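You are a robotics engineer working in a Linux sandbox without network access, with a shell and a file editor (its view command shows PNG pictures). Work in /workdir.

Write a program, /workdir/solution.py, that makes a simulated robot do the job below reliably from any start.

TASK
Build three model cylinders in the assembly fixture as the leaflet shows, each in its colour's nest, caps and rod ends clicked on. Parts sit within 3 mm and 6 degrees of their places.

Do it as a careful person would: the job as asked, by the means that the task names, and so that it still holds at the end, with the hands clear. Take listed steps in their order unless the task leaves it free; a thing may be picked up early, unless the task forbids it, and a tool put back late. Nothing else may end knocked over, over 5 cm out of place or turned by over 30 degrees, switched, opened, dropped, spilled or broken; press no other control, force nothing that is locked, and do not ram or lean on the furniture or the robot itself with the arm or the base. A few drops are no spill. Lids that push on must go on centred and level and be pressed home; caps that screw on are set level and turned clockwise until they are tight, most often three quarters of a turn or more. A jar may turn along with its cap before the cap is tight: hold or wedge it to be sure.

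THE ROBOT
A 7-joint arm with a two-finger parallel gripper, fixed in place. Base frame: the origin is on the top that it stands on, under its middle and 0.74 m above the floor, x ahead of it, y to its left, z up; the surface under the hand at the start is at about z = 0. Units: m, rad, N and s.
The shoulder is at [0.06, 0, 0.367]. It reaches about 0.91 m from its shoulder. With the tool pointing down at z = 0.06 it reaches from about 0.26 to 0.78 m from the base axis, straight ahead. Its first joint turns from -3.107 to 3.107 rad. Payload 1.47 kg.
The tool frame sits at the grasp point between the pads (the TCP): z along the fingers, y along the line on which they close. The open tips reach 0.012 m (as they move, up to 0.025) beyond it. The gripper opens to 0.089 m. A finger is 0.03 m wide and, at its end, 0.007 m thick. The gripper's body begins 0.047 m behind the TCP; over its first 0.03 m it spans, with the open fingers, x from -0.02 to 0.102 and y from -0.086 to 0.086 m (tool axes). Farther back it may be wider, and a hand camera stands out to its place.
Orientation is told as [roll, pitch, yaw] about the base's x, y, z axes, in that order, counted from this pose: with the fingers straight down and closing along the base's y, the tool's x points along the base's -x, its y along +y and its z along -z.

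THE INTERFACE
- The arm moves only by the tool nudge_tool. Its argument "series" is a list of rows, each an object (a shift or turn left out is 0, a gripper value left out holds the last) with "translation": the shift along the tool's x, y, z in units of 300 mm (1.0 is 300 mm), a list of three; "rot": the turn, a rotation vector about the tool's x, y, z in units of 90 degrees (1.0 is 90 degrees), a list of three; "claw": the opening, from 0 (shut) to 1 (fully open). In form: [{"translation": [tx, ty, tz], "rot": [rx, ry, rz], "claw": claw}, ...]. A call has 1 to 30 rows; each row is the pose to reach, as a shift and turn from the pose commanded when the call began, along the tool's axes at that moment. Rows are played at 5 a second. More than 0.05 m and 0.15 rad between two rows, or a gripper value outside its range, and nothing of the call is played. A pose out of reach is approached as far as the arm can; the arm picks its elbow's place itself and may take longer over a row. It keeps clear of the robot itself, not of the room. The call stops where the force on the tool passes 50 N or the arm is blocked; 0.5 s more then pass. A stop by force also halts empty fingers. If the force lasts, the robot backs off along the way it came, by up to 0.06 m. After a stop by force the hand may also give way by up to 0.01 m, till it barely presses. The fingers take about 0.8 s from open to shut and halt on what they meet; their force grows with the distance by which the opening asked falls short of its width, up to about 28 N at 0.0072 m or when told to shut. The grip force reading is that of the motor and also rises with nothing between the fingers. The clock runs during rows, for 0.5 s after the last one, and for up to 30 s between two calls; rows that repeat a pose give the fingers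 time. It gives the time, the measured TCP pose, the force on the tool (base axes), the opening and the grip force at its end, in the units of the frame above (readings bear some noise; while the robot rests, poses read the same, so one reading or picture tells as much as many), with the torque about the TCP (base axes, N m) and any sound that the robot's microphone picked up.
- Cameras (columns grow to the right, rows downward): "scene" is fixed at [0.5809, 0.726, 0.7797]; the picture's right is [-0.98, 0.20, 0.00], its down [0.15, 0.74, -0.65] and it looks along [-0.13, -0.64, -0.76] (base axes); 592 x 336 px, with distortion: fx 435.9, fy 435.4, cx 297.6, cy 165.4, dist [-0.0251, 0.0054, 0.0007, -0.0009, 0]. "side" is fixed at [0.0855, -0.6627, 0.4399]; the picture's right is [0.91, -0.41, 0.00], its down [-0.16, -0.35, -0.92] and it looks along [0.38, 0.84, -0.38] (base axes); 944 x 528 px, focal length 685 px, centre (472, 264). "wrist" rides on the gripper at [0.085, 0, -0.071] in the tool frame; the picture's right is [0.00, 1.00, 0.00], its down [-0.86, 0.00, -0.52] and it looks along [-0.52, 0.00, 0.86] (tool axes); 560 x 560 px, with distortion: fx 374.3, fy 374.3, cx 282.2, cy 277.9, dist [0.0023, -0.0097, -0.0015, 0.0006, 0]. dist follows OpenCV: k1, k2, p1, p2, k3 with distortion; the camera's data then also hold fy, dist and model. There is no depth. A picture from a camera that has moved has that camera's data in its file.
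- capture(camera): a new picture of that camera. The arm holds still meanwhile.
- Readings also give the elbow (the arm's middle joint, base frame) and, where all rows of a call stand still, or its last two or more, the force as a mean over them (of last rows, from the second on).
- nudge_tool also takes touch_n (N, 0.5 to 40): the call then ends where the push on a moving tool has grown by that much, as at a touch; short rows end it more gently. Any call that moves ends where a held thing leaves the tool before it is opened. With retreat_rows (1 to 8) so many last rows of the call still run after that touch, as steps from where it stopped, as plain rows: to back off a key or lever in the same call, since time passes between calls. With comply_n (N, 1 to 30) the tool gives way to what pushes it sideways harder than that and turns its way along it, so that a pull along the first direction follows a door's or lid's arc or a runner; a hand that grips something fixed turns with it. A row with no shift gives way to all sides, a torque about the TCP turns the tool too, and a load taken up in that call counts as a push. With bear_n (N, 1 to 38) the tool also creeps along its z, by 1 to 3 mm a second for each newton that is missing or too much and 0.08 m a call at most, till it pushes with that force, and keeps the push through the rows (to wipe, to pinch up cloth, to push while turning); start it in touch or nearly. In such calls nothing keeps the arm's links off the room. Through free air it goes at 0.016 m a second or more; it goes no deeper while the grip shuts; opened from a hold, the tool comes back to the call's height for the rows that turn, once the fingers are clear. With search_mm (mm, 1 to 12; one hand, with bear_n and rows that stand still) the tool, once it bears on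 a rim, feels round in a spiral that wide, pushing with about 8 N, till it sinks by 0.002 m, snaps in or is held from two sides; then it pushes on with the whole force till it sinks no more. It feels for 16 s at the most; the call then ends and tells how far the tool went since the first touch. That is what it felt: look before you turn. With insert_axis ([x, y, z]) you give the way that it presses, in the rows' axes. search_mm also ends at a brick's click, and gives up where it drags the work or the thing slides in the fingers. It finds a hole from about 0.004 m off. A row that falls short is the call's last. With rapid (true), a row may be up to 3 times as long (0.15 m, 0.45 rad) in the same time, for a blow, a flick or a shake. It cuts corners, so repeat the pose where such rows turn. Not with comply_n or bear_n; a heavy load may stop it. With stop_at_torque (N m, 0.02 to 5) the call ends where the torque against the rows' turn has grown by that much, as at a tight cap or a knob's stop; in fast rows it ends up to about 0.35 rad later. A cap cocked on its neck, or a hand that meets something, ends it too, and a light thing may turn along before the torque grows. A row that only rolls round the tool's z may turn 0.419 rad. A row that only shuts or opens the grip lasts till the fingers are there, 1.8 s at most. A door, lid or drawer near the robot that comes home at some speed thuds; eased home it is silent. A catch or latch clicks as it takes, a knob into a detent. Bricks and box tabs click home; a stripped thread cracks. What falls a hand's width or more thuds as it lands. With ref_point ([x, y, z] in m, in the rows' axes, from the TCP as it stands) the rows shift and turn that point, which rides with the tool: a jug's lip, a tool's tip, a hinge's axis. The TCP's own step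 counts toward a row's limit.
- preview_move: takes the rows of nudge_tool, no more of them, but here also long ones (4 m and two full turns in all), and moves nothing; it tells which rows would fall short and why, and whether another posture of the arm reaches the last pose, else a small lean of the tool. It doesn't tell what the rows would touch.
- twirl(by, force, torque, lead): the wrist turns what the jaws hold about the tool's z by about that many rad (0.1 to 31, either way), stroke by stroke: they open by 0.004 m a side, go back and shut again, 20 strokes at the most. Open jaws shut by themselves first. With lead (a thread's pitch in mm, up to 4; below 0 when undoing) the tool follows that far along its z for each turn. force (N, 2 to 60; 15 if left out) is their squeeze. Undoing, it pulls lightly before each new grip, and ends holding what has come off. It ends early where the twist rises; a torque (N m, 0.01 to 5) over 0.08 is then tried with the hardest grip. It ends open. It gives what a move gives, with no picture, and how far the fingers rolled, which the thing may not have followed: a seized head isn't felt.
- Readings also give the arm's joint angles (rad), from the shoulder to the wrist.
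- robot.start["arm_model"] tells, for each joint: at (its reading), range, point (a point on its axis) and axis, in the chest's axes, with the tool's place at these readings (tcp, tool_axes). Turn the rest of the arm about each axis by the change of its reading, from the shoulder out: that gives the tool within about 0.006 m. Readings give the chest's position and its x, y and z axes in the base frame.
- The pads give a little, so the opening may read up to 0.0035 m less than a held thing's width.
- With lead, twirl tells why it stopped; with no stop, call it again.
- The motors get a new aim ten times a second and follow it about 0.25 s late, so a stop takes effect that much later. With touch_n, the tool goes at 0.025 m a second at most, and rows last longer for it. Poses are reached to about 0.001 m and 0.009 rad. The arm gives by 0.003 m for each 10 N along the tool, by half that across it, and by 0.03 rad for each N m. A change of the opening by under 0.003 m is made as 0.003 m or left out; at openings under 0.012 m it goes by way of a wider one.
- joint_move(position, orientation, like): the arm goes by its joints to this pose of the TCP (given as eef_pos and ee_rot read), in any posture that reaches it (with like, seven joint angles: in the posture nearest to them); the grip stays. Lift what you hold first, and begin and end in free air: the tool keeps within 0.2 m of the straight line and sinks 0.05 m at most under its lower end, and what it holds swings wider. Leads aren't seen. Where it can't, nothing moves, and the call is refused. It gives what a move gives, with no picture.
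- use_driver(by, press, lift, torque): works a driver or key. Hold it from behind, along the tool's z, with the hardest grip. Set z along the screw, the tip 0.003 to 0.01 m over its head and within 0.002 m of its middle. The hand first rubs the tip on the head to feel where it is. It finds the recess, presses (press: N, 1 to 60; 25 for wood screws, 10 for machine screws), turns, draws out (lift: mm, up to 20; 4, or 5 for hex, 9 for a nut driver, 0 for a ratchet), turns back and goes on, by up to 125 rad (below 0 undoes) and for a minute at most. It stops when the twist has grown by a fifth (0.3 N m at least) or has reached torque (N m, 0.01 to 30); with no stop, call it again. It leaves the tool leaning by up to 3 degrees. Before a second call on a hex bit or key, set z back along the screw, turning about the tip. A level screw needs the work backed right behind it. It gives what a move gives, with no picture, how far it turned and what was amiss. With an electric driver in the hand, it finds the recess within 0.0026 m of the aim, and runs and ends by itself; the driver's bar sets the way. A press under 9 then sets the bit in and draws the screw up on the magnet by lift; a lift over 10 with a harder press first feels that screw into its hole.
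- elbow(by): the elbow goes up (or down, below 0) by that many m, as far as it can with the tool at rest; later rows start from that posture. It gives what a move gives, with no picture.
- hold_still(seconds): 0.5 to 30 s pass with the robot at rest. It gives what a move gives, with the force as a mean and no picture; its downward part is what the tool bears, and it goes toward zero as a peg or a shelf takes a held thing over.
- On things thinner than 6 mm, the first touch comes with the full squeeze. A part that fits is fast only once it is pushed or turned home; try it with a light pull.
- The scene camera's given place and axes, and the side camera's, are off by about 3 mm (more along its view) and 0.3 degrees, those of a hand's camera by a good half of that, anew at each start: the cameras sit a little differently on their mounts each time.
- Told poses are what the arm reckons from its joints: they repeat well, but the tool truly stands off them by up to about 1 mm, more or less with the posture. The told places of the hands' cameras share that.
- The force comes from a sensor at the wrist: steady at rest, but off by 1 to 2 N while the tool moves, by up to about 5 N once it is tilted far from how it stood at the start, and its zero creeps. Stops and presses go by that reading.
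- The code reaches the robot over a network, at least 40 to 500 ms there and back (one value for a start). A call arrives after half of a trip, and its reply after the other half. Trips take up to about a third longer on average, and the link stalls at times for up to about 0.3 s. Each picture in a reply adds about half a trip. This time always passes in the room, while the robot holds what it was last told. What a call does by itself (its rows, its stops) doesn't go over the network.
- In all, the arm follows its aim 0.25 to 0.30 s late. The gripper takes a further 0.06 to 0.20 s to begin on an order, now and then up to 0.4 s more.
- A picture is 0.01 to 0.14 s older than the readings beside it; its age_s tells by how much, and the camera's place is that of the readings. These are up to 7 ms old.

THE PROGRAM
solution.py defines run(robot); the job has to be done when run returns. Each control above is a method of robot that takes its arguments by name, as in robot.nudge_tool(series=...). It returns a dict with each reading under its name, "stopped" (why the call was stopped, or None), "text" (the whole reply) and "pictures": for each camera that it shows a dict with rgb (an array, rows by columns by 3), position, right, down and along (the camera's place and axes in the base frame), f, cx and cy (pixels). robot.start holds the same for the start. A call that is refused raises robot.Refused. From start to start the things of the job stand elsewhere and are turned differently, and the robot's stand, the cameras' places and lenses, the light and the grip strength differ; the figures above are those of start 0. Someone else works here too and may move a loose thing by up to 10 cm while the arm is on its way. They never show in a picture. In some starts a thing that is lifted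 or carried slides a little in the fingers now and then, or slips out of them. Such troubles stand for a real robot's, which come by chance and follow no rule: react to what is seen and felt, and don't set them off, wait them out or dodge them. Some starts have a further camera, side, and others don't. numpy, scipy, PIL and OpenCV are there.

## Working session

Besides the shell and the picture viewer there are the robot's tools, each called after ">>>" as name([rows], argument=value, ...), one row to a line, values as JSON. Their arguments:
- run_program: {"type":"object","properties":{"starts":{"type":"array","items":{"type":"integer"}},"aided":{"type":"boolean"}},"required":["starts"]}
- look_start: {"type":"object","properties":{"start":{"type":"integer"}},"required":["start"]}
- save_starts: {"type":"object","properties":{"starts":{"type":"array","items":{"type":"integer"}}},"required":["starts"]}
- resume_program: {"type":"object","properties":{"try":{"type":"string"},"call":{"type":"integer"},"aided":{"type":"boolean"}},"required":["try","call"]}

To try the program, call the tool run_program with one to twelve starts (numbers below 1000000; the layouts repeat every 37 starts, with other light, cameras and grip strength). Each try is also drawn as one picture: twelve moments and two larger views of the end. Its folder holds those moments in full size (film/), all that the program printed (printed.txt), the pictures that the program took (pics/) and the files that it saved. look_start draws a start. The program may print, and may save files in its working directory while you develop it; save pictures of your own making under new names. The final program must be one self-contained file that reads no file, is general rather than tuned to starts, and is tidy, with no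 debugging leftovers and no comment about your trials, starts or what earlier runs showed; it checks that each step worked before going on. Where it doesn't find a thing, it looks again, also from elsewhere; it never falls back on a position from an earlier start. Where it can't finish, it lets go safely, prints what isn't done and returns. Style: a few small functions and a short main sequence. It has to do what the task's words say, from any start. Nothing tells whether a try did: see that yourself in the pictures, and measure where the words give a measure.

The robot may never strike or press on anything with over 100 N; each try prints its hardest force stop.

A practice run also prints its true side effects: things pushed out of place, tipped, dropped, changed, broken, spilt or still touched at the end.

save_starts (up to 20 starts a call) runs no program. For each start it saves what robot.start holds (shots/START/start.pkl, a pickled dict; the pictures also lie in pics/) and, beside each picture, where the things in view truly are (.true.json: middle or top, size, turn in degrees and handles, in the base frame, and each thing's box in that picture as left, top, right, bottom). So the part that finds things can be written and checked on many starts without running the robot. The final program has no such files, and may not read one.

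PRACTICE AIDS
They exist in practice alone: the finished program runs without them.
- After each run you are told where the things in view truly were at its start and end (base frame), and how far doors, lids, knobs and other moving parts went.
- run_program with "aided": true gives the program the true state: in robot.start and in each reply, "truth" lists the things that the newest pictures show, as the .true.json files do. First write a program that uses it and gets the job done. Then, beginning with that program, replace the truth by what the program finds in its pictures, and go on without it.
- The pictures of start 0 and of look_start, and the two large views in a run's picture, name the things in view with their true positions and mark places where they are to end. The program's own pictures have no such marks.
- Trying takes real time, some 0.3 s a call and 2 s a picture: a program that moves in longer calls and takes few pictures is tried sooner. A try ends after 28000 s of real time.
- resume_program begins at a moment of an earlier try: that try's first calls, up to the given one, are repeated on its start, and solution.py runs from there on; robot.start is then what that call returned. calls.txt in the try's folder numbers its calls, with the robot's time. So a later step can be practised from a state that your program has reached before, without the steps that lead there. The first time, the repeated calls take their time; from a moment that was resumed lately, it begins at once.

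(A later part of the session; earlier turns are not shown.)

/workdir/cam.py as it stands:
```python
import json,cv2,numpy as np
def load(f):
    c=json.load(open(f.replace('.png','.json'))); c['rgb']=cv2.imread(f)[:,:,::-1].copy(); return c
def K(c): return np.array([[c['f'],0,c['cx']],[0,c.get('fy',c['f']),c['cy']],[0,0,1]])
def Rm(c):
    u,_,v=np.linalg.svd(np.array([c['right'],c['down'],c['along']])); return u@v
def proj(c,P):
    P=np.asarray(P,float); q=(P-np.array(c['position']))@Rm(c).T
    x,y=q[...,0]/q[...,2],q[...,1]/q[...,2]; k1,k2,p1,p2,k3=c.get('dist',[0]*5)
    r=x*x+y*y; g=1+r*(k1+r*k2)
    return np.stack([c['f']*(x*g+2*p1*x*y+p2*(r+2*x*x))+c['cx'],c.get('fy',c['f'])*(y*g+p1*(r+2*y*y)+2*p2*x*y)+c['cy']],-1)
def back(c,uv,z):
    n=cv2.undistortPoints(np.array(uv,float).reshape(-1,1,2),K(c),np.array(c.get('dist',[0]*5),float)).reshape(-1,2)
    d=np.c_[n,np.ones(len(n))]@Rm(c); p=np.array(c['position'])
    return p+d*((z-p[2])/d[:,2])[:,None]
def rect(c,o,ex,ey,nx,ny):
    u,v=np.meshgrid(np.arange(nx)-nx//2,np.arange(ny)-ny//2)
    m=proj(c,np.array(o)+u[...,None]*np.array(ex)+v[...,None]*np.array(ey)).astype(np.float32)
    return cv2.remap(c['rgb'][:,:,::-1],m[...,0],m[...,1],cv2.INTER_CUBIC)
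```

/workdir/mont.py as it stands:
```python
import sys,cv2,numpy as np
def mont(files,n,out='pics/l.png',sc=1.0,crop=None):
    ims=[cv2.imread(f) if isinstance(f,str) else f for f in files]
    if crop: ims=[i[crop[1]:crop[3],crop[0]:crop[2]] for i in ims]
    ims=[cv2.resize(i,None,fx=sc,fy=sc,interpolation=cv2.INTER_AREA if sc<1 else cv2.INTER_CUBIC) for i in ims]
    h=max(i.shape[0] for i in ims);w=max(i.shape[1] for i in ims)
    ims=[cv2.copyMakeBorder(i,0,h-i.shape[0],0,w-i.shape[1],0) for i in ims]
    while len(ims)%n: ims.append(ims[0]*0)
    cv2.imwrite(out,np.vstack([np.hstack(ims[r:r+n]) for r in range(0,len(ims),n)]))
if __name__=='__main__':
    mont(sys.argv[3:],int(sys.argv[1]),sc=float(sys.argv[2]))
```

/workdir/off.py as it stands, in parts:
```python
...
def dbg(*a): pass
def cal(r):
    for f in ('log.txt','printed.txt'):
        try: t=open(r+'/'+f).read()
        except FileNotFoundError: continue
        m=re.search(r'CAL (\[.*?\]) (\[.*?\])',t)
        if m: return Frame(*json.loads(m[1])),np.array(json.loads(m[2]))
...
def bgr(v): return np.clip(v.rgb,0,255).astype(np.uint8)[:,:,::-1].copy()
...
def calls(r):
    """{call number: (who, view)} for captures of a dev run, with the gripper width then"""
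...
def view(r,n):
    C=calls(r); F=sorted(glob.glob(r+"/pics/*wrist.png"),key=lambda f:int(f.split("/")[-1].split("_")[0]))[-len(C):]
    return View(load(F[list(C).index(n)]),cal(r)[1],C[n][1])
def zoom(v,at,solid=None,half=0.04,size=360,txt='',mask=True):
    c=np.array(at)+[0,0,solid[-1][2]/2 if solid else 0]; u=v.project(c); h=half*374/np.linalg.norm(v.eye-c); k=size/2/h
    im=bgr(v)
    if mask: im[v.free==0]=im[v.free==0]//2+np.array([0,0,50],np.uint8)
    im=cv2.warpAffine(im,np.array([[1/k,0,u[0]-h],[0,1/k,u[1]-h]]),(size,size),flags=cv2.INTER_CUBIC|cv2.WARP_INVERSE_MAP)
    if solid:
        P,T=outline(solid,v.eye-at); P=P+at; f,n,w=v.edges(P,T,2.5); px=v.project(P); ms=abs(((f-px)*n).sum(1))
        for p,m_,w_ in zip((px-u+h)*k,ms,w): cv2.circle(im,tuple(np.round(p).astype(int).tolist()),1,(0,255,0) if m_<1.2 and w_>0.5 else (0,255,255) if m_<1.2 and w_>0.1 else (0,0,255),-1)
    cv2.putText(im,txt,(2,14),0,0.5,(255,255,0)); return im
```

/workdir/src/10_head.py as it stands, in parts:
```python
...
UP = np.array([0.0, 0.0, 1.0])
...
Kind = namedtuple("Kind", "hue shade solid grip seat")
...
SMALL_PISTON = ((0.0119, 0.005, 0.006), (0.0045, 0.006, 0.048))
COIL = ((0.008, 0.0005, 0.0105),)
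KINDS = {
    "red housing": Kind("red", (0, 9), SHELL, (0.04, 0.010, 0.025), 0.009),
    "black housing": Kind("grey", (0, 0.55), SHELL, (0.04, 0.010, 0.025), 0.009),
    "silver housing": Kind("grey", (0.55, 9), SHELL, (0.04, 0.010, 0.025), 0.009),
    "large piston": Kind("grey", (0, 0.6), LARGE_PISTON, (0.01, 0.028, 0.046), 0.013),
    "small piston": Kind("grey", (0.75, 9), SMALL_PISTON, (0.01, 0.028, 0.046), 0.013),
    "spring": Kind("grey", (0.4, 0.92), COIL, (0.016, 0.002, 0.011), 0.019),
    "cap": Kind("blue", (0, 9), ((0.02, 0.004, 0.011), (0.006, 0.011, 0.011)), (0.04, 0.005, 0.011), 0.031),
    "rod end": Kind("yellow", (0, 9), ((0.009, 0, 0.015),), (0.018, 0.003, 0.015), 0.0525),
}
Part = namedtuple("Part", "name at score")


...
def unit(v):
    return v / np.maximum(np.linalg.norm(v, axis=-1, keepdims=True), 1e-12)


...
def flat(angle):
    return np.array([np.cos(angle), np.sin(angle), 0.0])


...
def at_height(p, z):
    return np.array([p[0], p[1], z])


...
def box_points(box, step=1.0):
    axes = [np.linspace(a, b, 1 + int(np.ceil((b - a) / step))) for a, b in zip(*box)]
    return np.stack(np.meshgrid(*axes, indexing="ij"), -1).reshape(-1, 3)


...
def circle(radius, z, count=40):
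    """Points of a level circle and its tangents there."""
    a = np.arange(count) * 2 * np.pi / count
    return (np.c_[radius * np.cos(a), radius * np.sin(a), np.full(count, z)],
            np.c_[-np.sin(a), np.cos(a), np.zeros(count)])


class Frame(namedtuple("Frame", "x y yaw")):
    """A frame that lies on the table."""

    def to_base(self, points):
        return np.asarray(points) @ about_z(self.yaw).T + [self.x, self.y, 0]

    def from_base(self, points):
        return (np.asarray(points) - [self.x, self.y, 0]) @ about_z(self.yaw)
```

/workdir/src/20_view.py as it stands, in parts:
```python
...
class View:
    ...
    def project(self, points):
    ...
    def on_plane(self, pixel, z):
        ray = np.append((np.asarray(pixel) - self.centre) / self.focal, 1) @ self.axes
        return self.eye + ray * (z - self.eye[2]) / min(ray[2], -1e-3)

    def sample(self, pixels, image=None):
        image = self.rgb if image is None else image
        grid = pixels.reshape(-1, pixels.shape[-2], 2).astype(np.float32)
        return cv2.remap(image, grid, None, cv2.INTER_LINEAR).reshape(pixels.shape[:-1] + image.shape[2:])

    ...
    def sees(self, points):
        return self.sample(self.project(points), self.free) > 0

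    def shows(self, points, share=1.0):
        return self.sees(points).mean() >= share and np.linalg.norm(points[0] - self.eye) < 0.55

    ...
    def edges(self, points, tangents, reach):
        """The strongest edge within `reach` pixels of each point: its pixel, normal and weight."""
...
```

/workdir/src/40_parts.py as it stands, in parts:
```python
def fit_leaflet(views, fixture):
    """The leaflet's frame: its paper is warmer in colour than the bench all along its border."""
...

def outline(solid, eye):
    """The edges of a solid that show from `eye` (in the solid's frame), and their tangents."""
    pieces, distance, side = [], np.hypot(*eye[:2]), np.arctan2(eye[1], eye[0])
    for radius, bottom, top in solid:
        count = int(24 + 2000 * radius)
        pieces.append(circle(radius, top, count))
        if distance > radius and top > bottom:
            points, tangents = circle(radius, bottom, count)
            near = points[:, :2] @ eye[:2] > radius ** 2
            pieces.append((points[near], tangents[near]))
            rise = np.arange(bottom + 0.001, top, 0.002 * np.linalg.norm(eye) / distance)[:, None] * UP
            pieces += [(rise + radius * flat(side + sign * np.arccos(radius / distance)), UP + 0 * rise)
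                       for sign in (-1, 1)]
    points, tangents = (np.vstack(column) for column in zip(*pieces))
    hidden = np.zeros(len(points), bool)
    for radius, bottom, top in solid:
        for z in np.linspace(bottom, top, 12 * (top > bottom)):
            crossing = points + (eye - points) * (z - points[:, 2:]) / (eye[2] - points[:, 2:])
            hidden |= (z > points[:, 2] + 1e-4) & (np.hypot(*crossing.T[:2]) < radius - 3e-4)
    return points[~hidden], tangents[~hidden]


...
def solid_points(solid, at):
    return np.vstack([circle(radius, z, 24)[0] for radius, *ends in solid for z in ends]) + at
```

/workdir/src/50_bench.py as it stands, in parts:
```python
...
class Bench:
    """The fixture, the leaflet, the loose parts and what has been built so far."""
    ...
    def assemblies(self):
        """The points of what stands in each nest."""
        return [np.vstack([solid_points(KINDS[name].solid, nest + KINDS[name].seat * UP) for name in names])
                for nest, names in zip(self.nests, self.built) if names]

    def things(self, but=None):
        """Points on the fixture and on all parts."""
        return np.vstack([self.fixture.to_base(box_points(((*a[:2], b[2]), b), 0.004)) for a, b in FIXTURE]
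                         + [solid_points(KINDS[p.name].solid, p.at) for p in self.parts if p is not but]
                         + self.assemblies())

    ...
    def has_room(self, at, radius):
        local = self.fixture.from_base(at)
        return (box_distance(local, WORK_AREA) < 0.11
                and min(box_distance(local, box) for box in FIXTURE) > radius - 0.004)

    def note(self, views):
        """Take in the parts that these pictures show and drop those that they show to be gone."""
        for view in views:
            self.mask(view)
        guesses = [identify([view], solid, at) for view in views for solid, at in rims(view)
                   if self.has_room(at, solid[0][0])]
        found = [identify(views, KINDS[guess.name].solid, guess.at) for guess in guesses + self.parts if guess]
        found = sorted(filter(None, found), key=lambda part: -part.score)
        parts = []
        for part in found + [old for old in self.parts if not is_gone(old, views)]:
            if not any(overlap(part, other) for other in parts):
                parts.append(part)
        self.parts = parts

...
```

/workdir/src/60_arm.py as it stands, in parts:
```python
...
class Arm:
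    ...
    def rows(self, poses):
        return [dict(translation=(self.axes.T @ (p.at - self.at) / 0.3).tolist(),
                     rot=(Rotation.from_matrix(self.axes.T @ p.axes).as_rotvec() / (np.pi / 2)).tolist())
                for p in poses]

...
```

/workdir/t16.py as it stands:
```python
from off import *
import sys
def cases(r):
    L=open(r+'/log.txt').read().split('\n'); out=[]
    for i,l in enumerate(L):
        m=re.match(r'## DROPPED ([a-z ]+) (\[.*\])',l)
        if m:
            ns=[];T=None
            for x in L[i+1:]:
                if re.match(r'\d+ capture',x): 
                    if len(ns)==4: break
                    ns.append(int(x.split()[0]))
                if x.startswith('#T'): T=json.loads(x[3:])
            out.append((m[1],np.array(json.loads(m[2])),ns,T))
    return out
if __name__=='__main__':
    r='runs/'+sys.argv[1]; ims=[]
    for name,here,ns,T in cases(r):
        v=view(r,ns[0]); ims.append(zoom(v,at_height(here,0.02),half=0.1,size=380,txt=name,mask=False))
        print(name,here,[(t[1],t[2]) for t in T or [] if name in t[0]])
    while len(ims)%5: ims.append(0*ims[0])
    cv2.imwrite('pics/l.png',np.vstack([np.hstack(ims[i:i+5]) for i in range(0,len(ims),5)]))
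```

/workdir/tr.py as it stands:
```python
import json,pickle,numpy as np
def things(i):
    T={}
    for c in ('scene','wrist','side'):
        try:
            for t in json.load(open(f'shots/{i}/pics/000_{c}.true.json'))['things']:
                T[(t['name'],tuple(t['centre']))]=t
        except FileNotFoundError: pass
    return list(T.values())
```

View /workdir/pics/l.png

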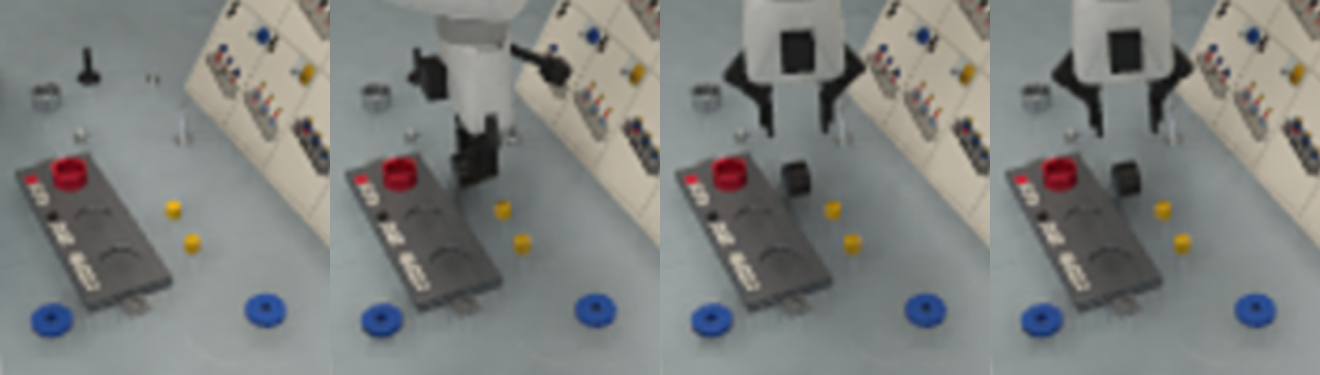

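```bash
cd /workdir; rm -rf src_v1; cp -r src src_v1; python3 - <<'E'
import re
p='src/10_head.py'; s=open(p).read()
s=s.replace('''    "cap": Kind("blue", (0, 9), ((0.02, 0.004, 0.011), (0.006, 0.011, 0.011)), (0.04, 0.005, 0.011), 0.031),
    "rod end": Kind("yellow", (0, 9), ((0.009, 0, 0.015),), (0.018, 0.003, 0.015), 0.0525),
}
Part = namedtuple("Part", "name at score")
''','''    "cap": Kind("blue", (0, 9), LID, (0.04, 0.005, 0.011), 0.031),
    "rod end": Kind("yellow", (0, 9), KNOB, (0.018, 0.003, 0.015), 0.0525),
}
''')
s=s.replace('''COIL = ((0.008, 0.0005, 0.0105),)
''','''COIL = ((0.008, 0.0005, 0.0105),)
LID = ((0.02, 0.004, 0.011), (0.0165, 0.001, 0.001), (0.006, 0.001, 0.001), (0.006, 0.011, 0.011))
KNOB = ((0.009, 0, 0.015), (0.0055, 0, 0))
''')
s=s.replace('''class Frame(namedtuple''','''def along(axis):
    """Axes whose z is `axis`."""
    return Rotation.from_euler("yz", [np.arccos(np.clip(axis[2], -1, 1)), np.arctan2(axis[1], axis[0])]).as_matrix()


def directions(count):
    """Unit vectors spread evenly over all sides."""
    z = np.linspace(1, -1, count)
    return np.array([np.sqrt(1 - h * h) * flat(2.39996 * i) + h * UP for i, h in enumerate(z)])


class Part(namedtuple("Part", "name solid at axis score")):
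    """A solid with its foot `at`; `axis` points from there to its top."""

    @classmethod
    def upright(cls, name, at):
        return cls(name, KINDS[name].solid, np.array(at, float), UP, 0.0)

    @property
    def stands(self):
        return self.axis[2] == 1 and self.at[2] == 0

    @property
    def height(self):
        return max(top for _, _, top in self.solid)

    @property
    def middle(self):
        return self.at + self.axis * self.height / 2

    @property
    def points(self):
        rings = [circle(radius, z, 24)[0] for radius, *ends in self.solid for z in ends]
        return self.at + np.vstack(rings) @ along(self.axis).T

    def placed(self, middle, axis):
        return self._replace(at=middle - axis * self.height / 2, axis=axis)


class Frame(namedtuple''')
open(p,'w').write(s)

p='src/40_parts.py'; s=open(p).read()
a=s.index('def outline(')
s=s[:a]+'''def outline(part, eye):
    """The edges of a part that show from `eye`, and their tangents."""
    axes = along(part.axis)
    eye = (eye - part.at) @ axes
    pieces, distance, side = [], np.hypot(*eye[:2]), np.arctan2(eye[1], eye[0])
    for radius, bottom, top in part.solid:
        pieces += [circle(radius, z, int(24 + 2000 * radius)) for z in {bottom, top}]
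        if distance > radius:
            rise = np.arange(bottom + 0.001, top, 0.002 * np.linalg.norm(eye) / distance)[:, None] * UP
            pieces += [(rise + radius * flat(side + sign * np.arccos(radius / distance)), UP + 0 * rise)
                       for sign in (-1, 1)]
    points, tangents = (np.vstack(column) for column in zip(*pieces))
    rays, hidden = eye - points, np.zeros(len(points), bool)
    nearest = -(points * rays)[:, :2].sum(1) / (rays[:, :2] ** 2).sum(1)
    for radius, bottom, top in part.solid:
        first, last = np.sort(([bottom + 1e-5, top - 1e-5] - points[:, 2:]) / rays[:, 2:]).T
        closest = points + rays * np.clip(nearest, np.maximum(first, 0), last)[:, None]
        hidden |= (top > bottom) & (last > 0) & (np.hypot(*closest.T[:2]) < radius - 5e-5)
    return part.at + points[~hidden] @ axes.T, tangents[~hidden] @ axes.T


def match_outline(view, part, reach):
    """For each point of the outline: how it moves as the part shifts and tips, how far its edge is, and a
    weight. These distances and `reach` count in tolerances: 1.2 pixels, or 0.8 mm if that is more."""
    points, tangents = outline(part, view.eye)
    tolerance = max(1.2, 0.0008 * view.focal[0] / np.linalg.norm(view.eye - part.at))
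    found, normal, weight = view.edges(points, tangents, reach * tolerance)
    pixels, normal = view.project(points), normal / tolerance
    moves = list(np.eye(3)) + [np.cross(e, points - part.middle) / part.height for e in along(part.axis).T[:2]]
    slopes = [((view.project(points + 1e-4 * move) - pixels) * normal).sum(1) / 1e-4 for move in moves]
    shown = max(view.sees(points).sum(), 0.7 * len(points))
    return np.transpose(slopes), ((found - pixels) * normal).sum(1), weight / shown


def fit_part(views, part, reaches=(3, 2), loose=False):
    """Shift a part level, or move it freely if `loose`, till its outline fits; also each view's score up to 1."""
    free = np.r_[1, 1, [loose] * 3]
    for reach in reaches:
        matches = [match_outline(view, part, reach) for view in views]
        slopes, misses, weights = (np.concatenate(column) for column in zip(*matches))
        slopes, move = slopes * free, np.zeros(5)
        for scale in np.maximum(reach / 2.0 ** np.arange(5), 0.8):
            trust = weights / weights.max(initial=1e-9) / (1 + ((misses - slopes @ move) / scale) ** 2)
            move = np.linalg.solve(slopes.T * trust @ slopes + 1e5 * np.eye(5), slopes.T @ (trust * misses))
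        tipped = part.placed(part.middle + move[:3], unit(along(part.axis) @ [move[4], -move[3], part.height]))
        part = tipped if loose else part._replace(at=part.at + move[:3])
    return part, np.array([weight @ (abs(miss - slope @ move) < 1) for slope, miss, weight in matches])


def edge_field(image, free):
    """The picture's edges as complex numbers: twice the normal's angle, and a strength up to 1."""
    image = cv2.GaussianBlur(image, (0, 0), 0.8)
    field = ((cv2.Sobel(image, -1, 1, 0) + 1j * cv2.Sobel(image, -1, 0, 1)) ** 2).sum(-1)
    return field * free / (abs(field) + 40 ** 2)


def rims(view):
    """Yield nameless standing parts wherever the picture, redrawn as from straight above, shows a solid's
    top rim or any turn of a spring."""
    step = view.eye[2] / 330
    middle = view.on_plane(view.centre, 0.0)
    middle = view.eye + (middle - view.eye) * min(1.0, 2 * view.eye[2] / np.linalg.norm(middle - view.eye))
    x, y = np.meshgrid(*[np.arange(-320, 320) * step] * 2)
    pixels = view.project(np.dstack([middle[0] + x, middle[1] + y, 0 * x]))
    field = edge_field(view.sample(pixels), view.sample(pixels, view.free))
    for solid in {kind.solid for kind in KINDS.values()}:
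        radius, _, top = solid[0]
        gain = view.eye[2] / (view.eye[2] - top)
        size = int(radius * gain / step) + 3
        u, v = np.meshgrid(*[np.arange(-size, size + 1)] * 2)
        rim = np.exp(-(np.hypot(u, v) - radius * gain / step) ** 2)
        kernel = rim / rim.sum() * np.exp(2j * np.arctan2(v, u))
        score = sum(cv2.filter2D(np.float32(f(field)), -1, f(kernel)) for f in (np.real, np.imag))
        peaks = (score > 0.27) & (score == cv2.dilate(score, np.ones((size, size))))
        for spot in np.c_[middle[0] + x[peaks], middle[1] + y[peaks]]:
            for z in (0.0, top / 2, top) if solid == COIL else (top,):
                yield Part(None, solid, at_height(spot + (view.eye[:2] - spot) * z / view.eye[2], 0.0), UP, 0.0)


def appearance(view, part):
    """The colour of a standing part's top in parts of the bench's, and the share of plain bench around it."""
    radius, _, top = part.solid[0]
    lean = top / 2 * np.linalg.norm((view.eye - part.at)[:2]) / view.eye[2]
    face = np.vstack([circle(share * radius, top)[0] for share in (0.6, 0.75, 0.9)]) + part.at
    around = np.vstack([circle(radius + lean + gap, top / 2)[0] for gap in (0.003, 0.007, 0.011)]) + part.at
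    face, around = (view.colours(p)[view.sees(p)] + 5 for p in (face, around))
    if min(len(face), len(around)) < 20:
        return np.ones(3), 0.0
    shade = np.median(around, 0)
    even, tinted = abs(np.log(around / shade)).max(1) < 0.2, np.ptp(np.log(around / view.bench), axis=1) > 0.13
    return np.median(face, 0) / shade, np.mean(even & ~tinted)


def hue(colour):
    red, green, blue = colour
    return "red" if red > 1.6 * green else "yellow" if red > 1.6 * blue else "blue" if blue > 1.4 * red else "grey"


def identify(views, guess):
    """The part that stands here with this shape, by all the views that show the place; else None."""
    views = [view for view in views if view.shows(guess.points, 0.7)]
    if not views:
        return None
    part, fits = fit_part(views, guess)
    colours, plain = zip(*(appearance(view, part) for view in views))
    colour, score = np.median(colours, 0), np.mean(fits * plain) * (1 if len(views) > 1 else 0.85)
    for name, kind in KINDS.items():
        if (kind.solid, kind.hue) == (part.solid, hue(colour)) and kind.shade[0] < colour[1] < kind.shade[1]:
            return part._replace(name=name, score=score) if score > 0.25 else None
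    return None
'''
open(p,'w').write(s)

p='src/50_bench.py'; s=open(p).read()
s=s.replace('''        return [np.vstack([solid_points(KINDS[name].solid, nest + KINDS[name].seat * UP) for name in names])
                for nest, names in zip(self.nests, self.built) if names]
''','''        return [np.vstack([part.points for part in parts]) for parts in self.built if parts]
''')
s=s.replace("[solid_points(KINDS[p.name].solid, p.at) for p in self.parts if p is not but]","[part.points for part in self.parts if part is not but]")
a=s.index('        guesses = [identify(')
s=s[:a]+'''        guesses = [identify([view], guess) for view in views for guess in rims(view)
                   if self.has_room(guess.at, guess.solid[0][0])]
        standing, parts = [p for p in self.parts if p.stands], [p for p in self.parts if not p.stands]
        found = [identify(views, guess) for guess in guesses + standing if guess]
        found = sorted(filter(None, found), key=lambda part: -part.score)
        for part in found + [old for old in standing if not is_gone(old, views)]:
            if not any(overlap(part, other) for other in parts):
                parts.append(part)
        self.parts = parts

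    def forget(self, part):
        self.parts = [other for other in self.parts if other is not part]


def overlap(a, b):
    return np.linalg.norm((a.middle - b.middle)[:2]) < a.solid[0][0] + b.solid[0][0] - 0.002


def is_gone(part, views):
    return any(view.shows(part.points) and fit_part([view], part)[1][0] < 0.2 for view in views)
'''
open(p,'w').write(s)

s=open('off.py').read()
a=s.index('def zoom(')
s=s[:a]+'''def zoom(v,at,part=None,half=0.04,size=360,txt='',mask=True):
    c=np.array(at); u=v.project(c); h=half*374/np.linalg.norm(v.eye-c); k=size/2/h
    im=bgr(v)
    if mask: im[v.free==0]=im[v.free==0]//2+np.array([0,0,50],np.uint8)
    im=cv2.warpAffine(im,np.array([[1/k,0,u[0]-h],[0,1/k,u[1]-h]]),(size,size),flags=cv2.INTER_CUBIC|cv2.WARP_INVERSE_MAP)
    if part:
        P,T=outline(part,v.eye); f,n,w=v.edges(P,T,2.5); px=v.project(P); ms=abs(((f-px)*n).sum(1))
        for p,m_,w_ in zip((px-u+h)*k,ms,w): cv2.circle(im,tuple(np.round(p).astype(int).tolist()),1,(0,255,0) if m_<1.2 and w_>0.5 else (0,255,255) if m_<1.2 and w_>0.1 else (0,0,255),-1)
    cv2.putText(im,txt,(2,14),0,0.5,(255,255,0)); return im
def sheet(ims,n=5,f='pics/l.png'):
    ims=list(ims)
    while len(ims)%n: ims.append(0*ims[0])
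    cv2.imwrite(f,np.vstack([np.hstack(ims[i:i+n]) for i in range(0,len(ims),n)]))
'''
open('off.py','w').write(s)
E
cat t7.py
```

```text
from off import *
import time,sys,pickle
NM={'short spring':'spring','blue cap':'cap'}
for r in RUNS:
    fr,V=survey(r); b=Bench(fr); b.leaflet=fit_leaflet(V,fr)
    T=[(NM.get(t['name'],t['name']),np.array(t['centre'][:2])) for t in things(num(r)) if NM.get(t['name'],t['name']) in KINDS]
    t0=time.time(); b.note(V)
    ok=lambda p,n,c:p.name==n and np.linalg.norm(c-p.at[:2])<0.004
    fp=[(p.name,p.at[:2].round(3).tolist(),round(float(p.score),2)) for p in b.parts if not any(ok(p,*t) for t in T)]
    tp=[(round(float(p.score),2),p.name) for p in b.parts if any(ok(p,*t) for t in T)]
    miss=[t for t in T if not any(ok(p,*t) for p in b.parts)]
    print(r[5:],'miss',miss,'fp',fp,sorted(tp)[:2],round((time.time()-t0),1))
```

```bash
cd /workdir; cat > src/45_fallen.py <<'E'


# ---------------------------------------------------------------- finding a part that lies anyhow

def agreement(view, field, part, middles):
    """How well the picture's edges run along the part's outline if its middle is at each of `middles`."""
    points, tangents = (column[::2] for column in outline(part, view.eye))
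    pixels = view.project(points)
    normals = -(unit(view.project(points + 1e-4 * tangents) - pixels) @ [1, 1j]) ** 2
    met = view.sample(middles[:, None] + np.float32(pixels - view.project(part.middle)), field)
    return met.reshape(len(met), -1) @ np.c_[normals.real, normals.imag].astype(np.float32).ravel() / len(points)


def rough_poses(views, part, spot):
    """Yield the likeliest poses of a part in each square around the spot."""
    fields = [edge_field(view.rgb, view.free) for view in views]
    fields = [cv2.GaussianBlur(np.float32(np.dstack([f.real, f.imag])), (0, 0), 2.5) for f in fields]
    cell = box_points(((-0.0185, -0.0185, 0.005), (0.0185, 0.0185, 0.056)), 0.0032)
    for square in at_height(spot, 0) + box_points(((-0.08, -0.08, 0), (0.08, 0.08, 0)), 0.04):
        middles = [np.float32(view.project(square + cell)) for view in views]
        if np.median([abs(view.sample(m, f)).max() for view, m, f in zip(views, middles, fields)]) < 0.1:
            continue
        tries = []
        for axis in directions(120):
            guess = part.placed(at_height(square, 0.025), axis)
            scores = sum(agreement(view, f, guess, m) for view, m, f in zip(views, middles, fields))
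            best = np.argmax(scores * (cell[:, 2] - 0.025 + guess.points[:, 2].min() > -0.003))
            tries.append(guess.placed(square + cell[best], axis)._replace(score=scores[best]))
        yield from sorted(tries, key=lambda guess: -guess.score)[:3]


def body_hue(views, part):
    radius, bottom, top = part.solid[0]
    body = part._replace(solid=[(0.6 * radius, (bottom + top) / 2, (bottom + top) / 2)]).points
    return hue(np.median([view.colours(body) / view.bench for view in views], (0, 1)))


def locate(views, name, spot):
    """The best match for a part near the spot, whichever way it lies; None if nothing is like it."""
    rough = sorted(rough_poses(views, Part.upright(name, spot), spot), key=lambda guess: -guess.score)
    found = []
    for guess in [guess for guess in rough if body_hue(views, guess) == KINDS[name].hue][:15]:
        for sign in (1, -1):
            part, fits = fit_part(views, guess.placed(guess.middle, sign * guess.axis), (5, 4, 3, 3, 2, 2), True)
            found.append(part._replace(score=fits.mean()))
    dbg("located", found)
    return max(found, key=lambda part: part.score, default=None)
E
cat > t18.py <<'E'
from t16 import *
import time,pickle,os
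import off
ALL=[]
def bench_of(r):
    f='/tmp/b_'+r.split('/')[1]+'.pk'
    fr,mount=cal(r)
    if not os.path.exists(f):
        C=calls(r); ks=[k for k in C if 'survey' in C[k][0]][:8]
        V=[view(r,k) for k in ks]; B=Bench(fr); B.leaflet=fit_leaflet(V,fr); B.note(V)
        pickle.dump((tuple(B.leaflet),[tuple(p) for p in B.parts]),open(f,'wb'))
    l,P=pickle.load(open(f,'rb')); B=Bench(fr); B.leaflet=Frame(*l); B.parts=[Part(*p) for p in P]; return B
if __name__=='__main__':
    r='runs/'+sys.argv[1]; ims=[]; B=bench_of(r)
    got={}
    off.dbg=lambda tag,f=None,*a: got.update(f=f)
    for k,(name,here,ns,T) in enumerate(cases(r)):
        if len(sys.argv)>2 and str(k) not in sys.argv[2:]: continue
        V=[view(r,n) for n in ns][:3] if 0 else [view(r,n) for n in ns]
        t0=time.time(); p=locate(V,name,here)
        tr=[(t[1],t[2]) for t in T or [] if name in t[0] and np.linalg.norm(np.array(t[1])-here)[()]<0.2]
        print(k,name,'%.1fs'%(time.time()-t0),tr)
        seen=[]
        for q in sorted(got['f'],key=lambda q:-q.score):
            if len(seen)<3 and not any(np.linalg.norm(q.middle-s.middle)<0.003 and q.axis@s.axis>0.9 for s in seen):
                seen.append(q); print('    ',q.middle.round(3),round(np.degrees(np.arccos(q.axis[2]))),round(q.score,2))
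        if p: ims+=[zoom(v,p.middle,p,half=0.032,size=200,txt=f'{k}',mask=False) for v in (V[0],V[-1])]
    sheet(ims,6,f'pics/l{sys.argv[1][:3]}.png')
E
(python3 t7.py > /tmp/t7.txt 2>&1 &) ; python3 t18.py 020_start10; sleep 20; cat /tmp/t7.txt
```

```text
Still running in the background as job /tmp/bash_jobs.1000/5dcc040daf7d (pid 4664).
```

```bash
cd /workdir; cat /tmp/t7.txt; cat /tmp/bash_jobs.1000/5dcc040daf7d/std*; top -bn1 | head -12
```

```text
010_start0 miss [] fp [] [(0.49, 'spring'), (0.61, 'spring')] 11.4
010_start2 miss [] fp [] [(0.55, 'silver housing'), (0.61, 'spring')] 14.3
009_start3 miss [] fp [] [(0.53, 'silver housing'), (0.59, 'small piston')] 14.0
010_start4 miss [('spring', array([0.389, 0.447]))] fp [('spring', [0.392, 0.443], 0.55)] [(0.59, 'spring'), (0.59, 'spring')] 12.8
010_start7 miss [] fp [('large piston', [0.096, -0.252], 0.26)] [(0.47, 'spring'), (0.55, 'silver housing')] 11.2
009_start8 miss [] fp [] [(0.58, 'silver housing'), (0.6, 'spring')] 9.9
010_start10 miss [] fp [('spring', [0.136, -0.211], 0.25)] [(0.6, 'small piston'), (0.61, 'spring')] 9.3
009_start11 miss [] fp [('spring', [-0.052, -0.196], 0.28)] [(0.56, 'spring'), (0.62, 'black housing')] 13.1
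010_start12 miss [] fp [('spring', [0.033, -0.318], 0.29)] [(0.63, 'spring'), (0.64, 'small piston')] 10.4
010_start17 miss [] fp [('spring', [0.035, -0.176], 0.25)] [(0.55, 'silver housing'), (0.56, 'spring')] 9.5
010_start18 miss [] fp [('spring', [-0.154, -0.197], 0.25)] [(0.33, 'rod end'), (0.45, 'spring')] 10.1
010_start19 miss [] fp [('spring', [0.07, -0.283], 0.3)] [(0.55, 'black housing'), (0.55, 'large piston')] 7.6
top - 19:10:30 up  3:33,  0 users,  load average: 2.11, 2.30, 1.45
Tasks: 82 total, 2 running, 80 sleep, 0 d-sleep, 0 stopped, 0 zombie
%Cpu(s): 57.1 us,  7.1 sy,  0.0 ni, 33.3 id,  0.0 wa,  0.0 hi,  2.4 si,  0.0 st 
MiB Mem :   3984.7 total,   3449.5 free,    445.1 used,    315.3 buff/cache     
MiB Swap:      0.0 total,      0.0 free,      0.0 used.   3539.6 avail Mem 

  PID USER      PR  NI    VIRT    RES    SHR S  %CPU  %MEM     TIME+ COMMAND
 4670 agent     20   0  620228 152192  55732 R 123.5   3.7  15:28.54 python3.13
    1 root      10 -10   66220  13516   9968 S   4.9   0.3   1:02.95 process_a+
    2 root      20   0       0      0      0 S   0.0   0.0   0:00.00 kthreadd
    3 root      20   0       0      0      0 S   0.0   0.0   0:00.00 pool_work+
    4 root       0 -20       0      0      0 I   0.0   0.0   0:00.00 kworker/R+
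```

```bash
cd /workdir; kill -- -$(cat /tmp/bash_jobs.1000/5dcc040daf7d/pid); python3 - <<'E'
p='src/45_fallen.py'; s=open(p).read()
a=s.index('def agreement('); b=s.index('def body_hue(')
s=s[:a]+'''def agreement(view, field, guesses, middles):
    """How well the picture's edges run along each guess's outline if it is moved to each of `middles`."""
    centre = view.project(guesses[0].middle)
    step = 0.0022 * view.focal[0] / ((guesses[0].middle - view.eye) @ view.axes[2])
    kernels = np.zeros((len(guesses), 27, 27), np.complex64)
    for kernel, guess in zip(kernels, guesses):
        points, tangents = outline(guess, view.eye)
        pixels = view.project(points)
        column, row = np.clip(np.rint((pixels - centre) / step).astype(int) + 13, 0, 26).T
        normals = unit(view.project(points + 1e-4 * tangents) - pixels) @ [1j, -1]
        np.add.at(kernel, (row, column), normals ** 2 / len(points))
    cells, index = np.unique(np.rint((view.project(middles) - centre) / step) @ [1, 1j], return_inverse=True)
    window = np.dstack(np.meshgrid(*[np.arange(-13, 14)] * 2)).reshape(-1, 2)
    patches = view.sample(np.float32(centre + step * np.c_[cells.real, cells.imag])[:, None] + np.float32(step * window), field)
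    return (patches.reshape(len(cells), -1) @ kernels.view(np.float32).reshape(len(guesses), -1).T)[index]


def rough_poses(views, part, spot):
    """Yield the likeliest poses of a part in each square around the spot."""
    fields = [edge_field(view.rgb, view.free) for view in views]
    fields = [cv2.GaussianBlur(np.float32(np.dstack([f.real, f.imag])), (0, 0), 2.0) for f in fields]
    cell = box_points(((-0.026, -0.026, -0.02), (0.026, 0.026, 0.03)), 0.0025)
    for square in at_height(spot, 0.025) + box_points(((-0.081, -0.081, 0), (0.081, 0.081, 0)), 0.055):
        guesses = [part.placed(square, axis) for axis in directions(120)]
        scores = sum(agreement(view, field, guesses, square + cell) for view, field in zip(views, fields))
        scores *= cell[:, 2:] + [guess.points[:, 2].min() for guess in guesses] > -0.003
        for k in np.argsort(-scores.max(0))[:4]:
            yield guesses[k]._replace(at=guesses[k].at + cell[scores[:, k].argmax()], score=scores[:, k].max())


'''+s[b:]
open(p,'w').write(s)
E
export OMP_NUM_THREADS=1; (timeout 500 python3 -u t18.py 022_start1 > /tmp/a.txt 2>&1 &); timeout 500 python3 -u t18.py 020_start10; cat /tmp/a.txt
```

```text
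0 spring 6.0s [([0.671, 0.281, 0.006], 0), ([0.585, 0.152, 0.022], 0)]
     [0.584 0.152 0.021] 177 0.77
     [0.584 0.152 0.02 ] 4 0.75
     [0.472 0.081 0.022] 116 0.6
1 spring 6.7s [([0.564, 0.092, 0.006], 0), ([0.585, 0.152, 0.022], 0)]
     [0.564 0.094 0.005] 17 0.66
     [0.563 0.093 0.006] 176 0.66
     [0.473 0.078 0.022] 108 0.53
2 spring 7.5s [([0.452, 0.06, 0.039], 20), ([0.564, 0.092, 0.006], 0), ([0.585, 0.152, 0.022], 0)]
     [0.451 0.06  0.039] 158 0.7
     [0.451 0.06  0.039] 23 0.69
     [0.414 0.087 0.009] 90 0.64
3 cap 12.0s [([0.558, 0.102, 0.019], 12)]
     [0.556 0.102 0.019] 12 0.91
     [0.557 0.101 0.023] 170 0.56
     [0.559 0.106 0.026] 128 0.28
4 cap 11.7s [([0.498, 0.149, 0.033], 52), ([0.558, 0.102, 0.019], 12)]
     [0.497 0.149 0.033] 52 0.93
     [0.556 0.102 0.019] 12 0.69
     [0.51  0.125 0.029] 19 0.54
5 cap 9.2s [([0.498, 0.149, 0.033], 52), ([0.462, -0.048, 0.006], 0), ([0.558, 0.102, 0.019], 12)]
     [ 0.461 -0.048  0.005] 3 0.93
     [ 0.461 -0.048  0.009] 179 0.55
6 rod end 7.2s [([0.505, 0.229, 0.009], 180), ([0.5, 0.04, 0.009], 0)]
     [0.504 0.229 0.009] 177 0.88
     [0.504 0.229 0.009] 2 0.85
7 rod end 7.8s [([0.505, 0.229, 0.009], 180), ([0.519, 0.092, 0.025], 92)]
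     [0.504 0.229 0.009] 179 0.62
     [0.504 0.229 0.009] 1 0.61
     [0.517 0.091 0.02 ] 1 0.56
8 rod end 7.6s [([0.505, 0.229, 0.009], 180), ([0.435, 0.096, 0.025], 0), ([0.519, 0.092, 0.025], 92)]
     [0.434 0.096 0.023] 1 0.77
     [0.434 0.096 0.023] 179 0.71
     [0.518 0.093 0.025] 10 0.26
0 red housing 6.9s [([0.568, 0.106, 0.021], 35)]
     [0.567 0.107 0.02 ] 37 0.84
     [0.568 0.105 0.021] 139 0.77
     [0.566 0.107 0.016] 165 0.52
1 black housing 8.9s [([0.44, 0.153, 0.02], 28)]
     [0.439 0.154 0.022] 149 0.82
     [0.44  0.153 0.02 ] 28 0.76
     [0.475 0.09  0.01 ] 164 0.58
2 silver housing 9.4s [([0.422, 0.037, 0.022], 0)]
     [0.422 0.037 0.023] 179 0.86
     [0.422 0.037 0.021] 1 0.83
     [0.422 0.038 0.02 ] 173 0.58
3 large piston 11.2s [([0.529, 0.143, 0.033], 0), ([0.559, 0.017, 0.024], 0)]
     [0.529 0.143 0.032] 0 0.87
     [0.529 0.139 0.031] 12 0.62
     [0.527 0.146 0.031] 12 0.61
4 small piston 7.7s [([0.467, 0.091, 0.021], 91)]
     [0.468 0.09  0.02 ] 96 0.49
     [0.474 0.089 0.012] 119 0.48
     [0.42  0.036 0.021] 99 0.43
5 large piston 8.2s [([0.529, 0.143, 0.033], 0), ([0.487, -0.019, 0.016], 90)]
     [0.41 0.04 0.01] 151 0.58
     [0.416 0.036 0.016] 158 0.57
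     [0.419 0.035 0.021] 155 0.56
```

View /workdir/pics/l022.png

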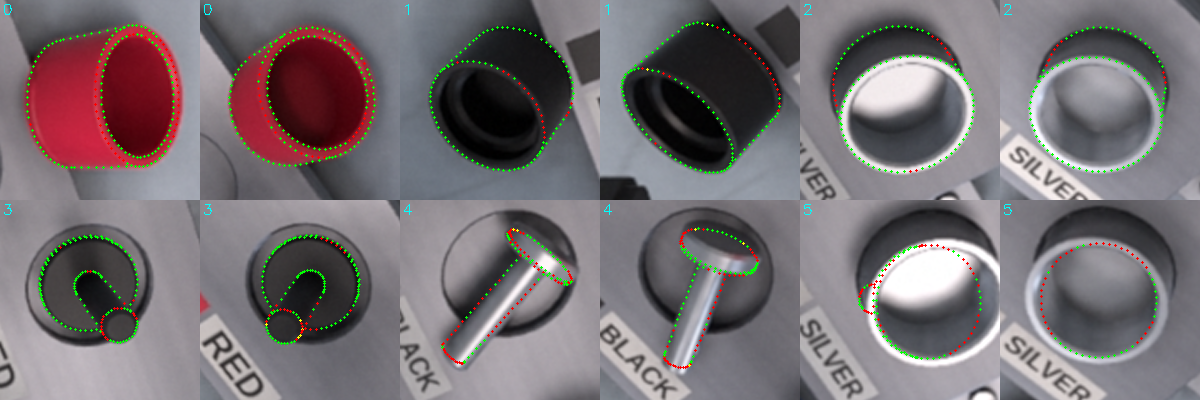

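View /workdir/pics/l020.png

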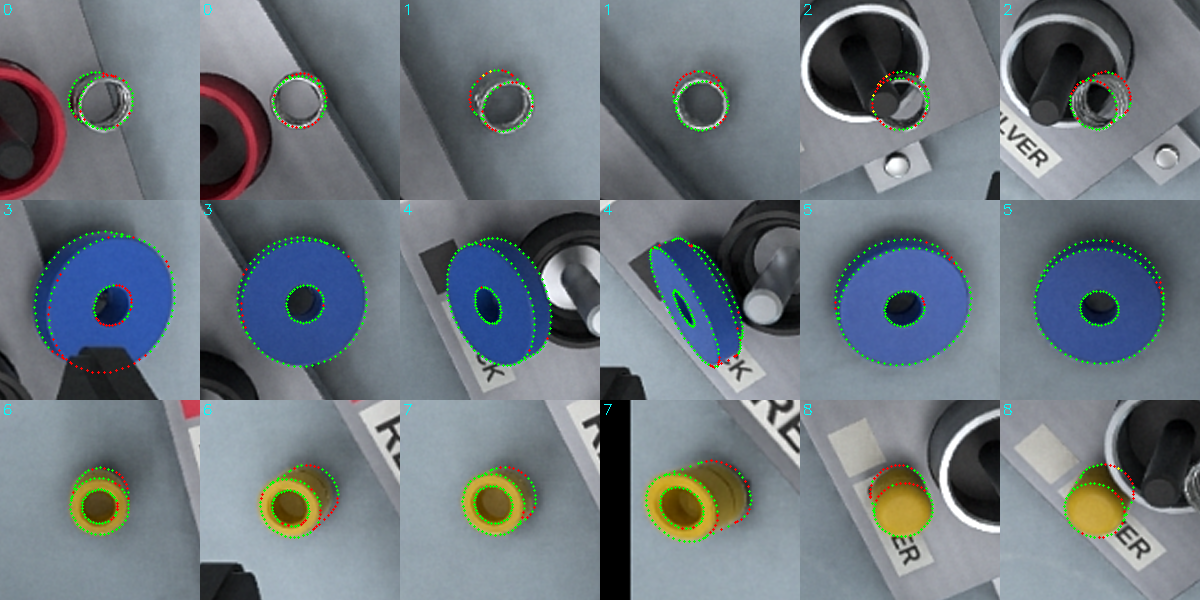

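```bash
cd /workdir; python3 - <<'E'
p='src/45_fallen.py'; s=open(p).read()
s=s.replace('''def agreement(view, field, guesses, middles):''','''def drawn(view, part):
    """A part's outline in the picture: pixels, and normals in the form that edge_field gives."""
    points, tangents = outline(part, view.eye)
    pixels = view.project(points)
    return pixels, (unit(view.project(points + 1e-4 * tangents) - pixels) @ [1j, -1]) ** 2


def blurred(view, sigma):
    field = edge_field(view.rgb, view.free)
    return cv2.GaussianBlur(np.float32(np.dstack([field.real, field.imag])), (0, 0), sigma)


def agreement(view, field, guesses, middles):''')
s=s.replace('''        points, tangents = outline(guess, view.eye)
        pixels = view.project(points)
        column, row = np.clip(np.rint((pixels - centre) / step).astype(int) + 13, 0, 26).T
        normals = unit(view.project(points + 1e-4 * tangents) - pixels) @ [1j, -1]
        np.add.at(kernel, (row, column), normals ** 2 / len(points))
''','''        pixels, normals = drawn(view, guess)
        column, row = np.clip(np.rint((pixels - centre) / step).astype(int) + 13, 0, 26).T
        np.add.at(kernel, (row, column), normals / len(pixels))
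''')
s=s.replace('''    fields = [edge_field(view.rgb, view.free) for view in views]
    fields = [cv2.GaussianBlur(np.float32(np.dstack([f.real, f.imag])), (0, 0), 2.0) for f in fields]
''','''    fields = [blurred(view, 2.0) for view in views]
''')
open(p,'w').write(s)
E
cat > t19.py <<'E'
"""cache candidates of the drop cases"""
from t18 import *
def allcases():
    out=[]
    for r in ('020_start10','021_start3','022_start1'):
        for k,(name,here,ns,T) in enumerate(cases('runs/'+r)):
            tr=[(t[1],t[2]) for t in T or [] if name in t[0]]
            out.append((r,k,name,here,ns,tr))
    for r,c,name,tr in (('015_start3',128,'spring',[([0.411,0.159,0.008],90)]),):
        out.append((r,0,name,np.array([0.43,0.17,0]),[k for k in calls('runs/'+r) if k>c][:3],tr))
    out.append(('023_start9',0,'black housing',np.array([0.56,0.06,0]),[60,62,64,66],[([0.549,0.068,0.02],90)]))
    return out
if __name__=='__main__':
    got={}; off.dbg=lambda tag,f=None,*a: got.update(f=f)
    for i,(r,k,name,here,ns,tr) in enumerate(allcases()):
        if i%2!=int(sys.argv[1]): continue
        V=[view('runs/'+r,n) for n in ns]; locate(V,name,here)
        pickle.dump([tuple(p) for p in got['f']],open(f'/tmp/c{i}.pk','wb'))
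E
export OMP_NUM_THREADS=1; python3 t19.py 0 & python3 t19.py 1; wait
cat > t20.py <<'E'
from t19 import *
for i,(r,k,name,here,ns,tr) in enumerate(allcases()):
    V=[view('runs/'+r,n) for n in ns]; C=[Part(*p) for p in pickle.load(open(f'/tmp/c{i}.pk','rb'))]
    F=[blurred(v,0.7) for v in V]; rows=[]
    for q in C:
        a=[]; 
        for v,f in zip(V,F):
            px,n=drawn(v,q); ok=v.sample(px,v.free)>0; a.append((v.sample(px,f)@[1,1j]*n.conj()).real[ok])
        a=np.concatenate(a); lean=np.degrees(np.arccos(q.axis[2]))
        near=[t for t in tr if np.linalg.norm(q.middle-t[0])<0.005]
        good=any(abs(lean-t[1])<20 or (name=='spring' and abs(180-lean-t[1])<20) for t in near)
        rows.append((round((a-0.2).sum()/len(V),1),round(float(a.mean()),2),round(float(q.score),2),round(lean),'OK' if good else 'near' if near else 'FP'))
    rows.sort(reverse=True)
    print(r[:3],k,name,*[[tuple(map(float,x[:4])) for x in rows if x[4]==c][:1] for c in ('OK','near','FP')],sep=' | ')
E
python3 t20.py
```

```text
020 | 0 | spring | [(29.7, 0.67, 0.75, 4.0)] | [] | [(18.3, 0.48, 0.6, 116.0)]
020 | 1 | spring | [(28.2, 0.65, 0.65, 173.0)] | [] | [(17.8, 0.51, 0.45, 109.0)]
020 | 2 | spring | [(20.0, 0.51, 0.69, 23.0)] | [] | [(16.6, 0.46, 0.54, 69.0)]
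020 | 3 | cap | [(81.4, 0.86, 0.91, 12.0)] | [(68.4, 0.59, 0.52, 174.0)] | [(18.3, 0.3, 0.28, 128.0)]
020 | 4 | cap | [(84.9, 0.77, 0.93, 52.0)] | [(48.6, 0.59, 0.41, 174.0)] | [(47.5, 0.45, 0.51, 170.0)]
020 | 5 | cap | [(89.9, 0.88, 0.93, 3.0)] | [(75.2, 0.6, 0.55, 179.0)] | []
020 | 6 | rod end | [(70.3, 0.9, 0.87, 176.0)] | [(44.8, 0.88, 0.84, 4.0)] | []
020 | 7 | rod end | [(48.5, 0.89, 0.62, 179.0)] | [(31.8, 0.88, 0.61, 1.0)] | [(28.1, 0.61, 0.55, 1.0)]
020 | 8 | rod end | [(37.9, 0.75, 0.75, 1.0)] | [(47.4, 0.66, 0.69, 179.0)] | [(10.1, 0.4, 0.22, 176.0)]
021 | 0 | large piston | [(35.0, 0.44, 0.43, 7.0)] | [] | [(57.2, 0.82, 0.74, 176.0)]
021 | 1 | small piston | [(34.2, 0.5, 0.59, 103.0)] | [] | [(8.8, 0.43, 0.25, 150.0)]
021 | 2 | large piston | [(70.7, 0.73, 0.82, 0.0)] | [(-3.6, 0.15, 0.22, 167.0)] | [(36.2, 0.6, 0.6, 174.0)]
022 | 0 | red housing | [(91.1, 0.85, 0.84, 37.0)] | [(62.9, 0.86, 0.77, 139.0)] | [(36.6, 0.62, 0.52, 165.0)]
022 | 1 | black housing | [(95.2, 0.77, 0.76, 28.0)] | [(63.1, 0.77, 0.81, 151.0)] | [(56.3, 0.56, 0.44, 15.0)]
022 | 2 | silver housing | [(102.2, 0.85, 0.83, 1.0)] | [(66.9, 0.86, 0.85, 179.0)] | [(62.0, 0.58, 0.48, 17.0)]
022 | 3 | large piston | [(75.0, 0.73, 0.86, 0.0)] | [(-6.4, 0.14, 0.27, 153.0)] | [(38.9, 0.47, 0.53, 19.0)]
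022 | 4 | small piston | [(23.1, 0.38, 0.49, 96.0)] | [] | [(23.2, 0.4, 0.48, 119.0)]
022 | 5 | large piston | [] | [] | [(42.1, 0.66, 0.56, 158.0)]
015 | 0 | spring | [] | [] | [(30.8, 0.63, 0.61, 84.0)]
023 | 0 | black housing | [(70.1, 0.64, 0.73, 90.0)] | [(20.9, 0.33, 0.32, 5.0)] | [(40.7, 0.55, 0.39, 24.0)]
```

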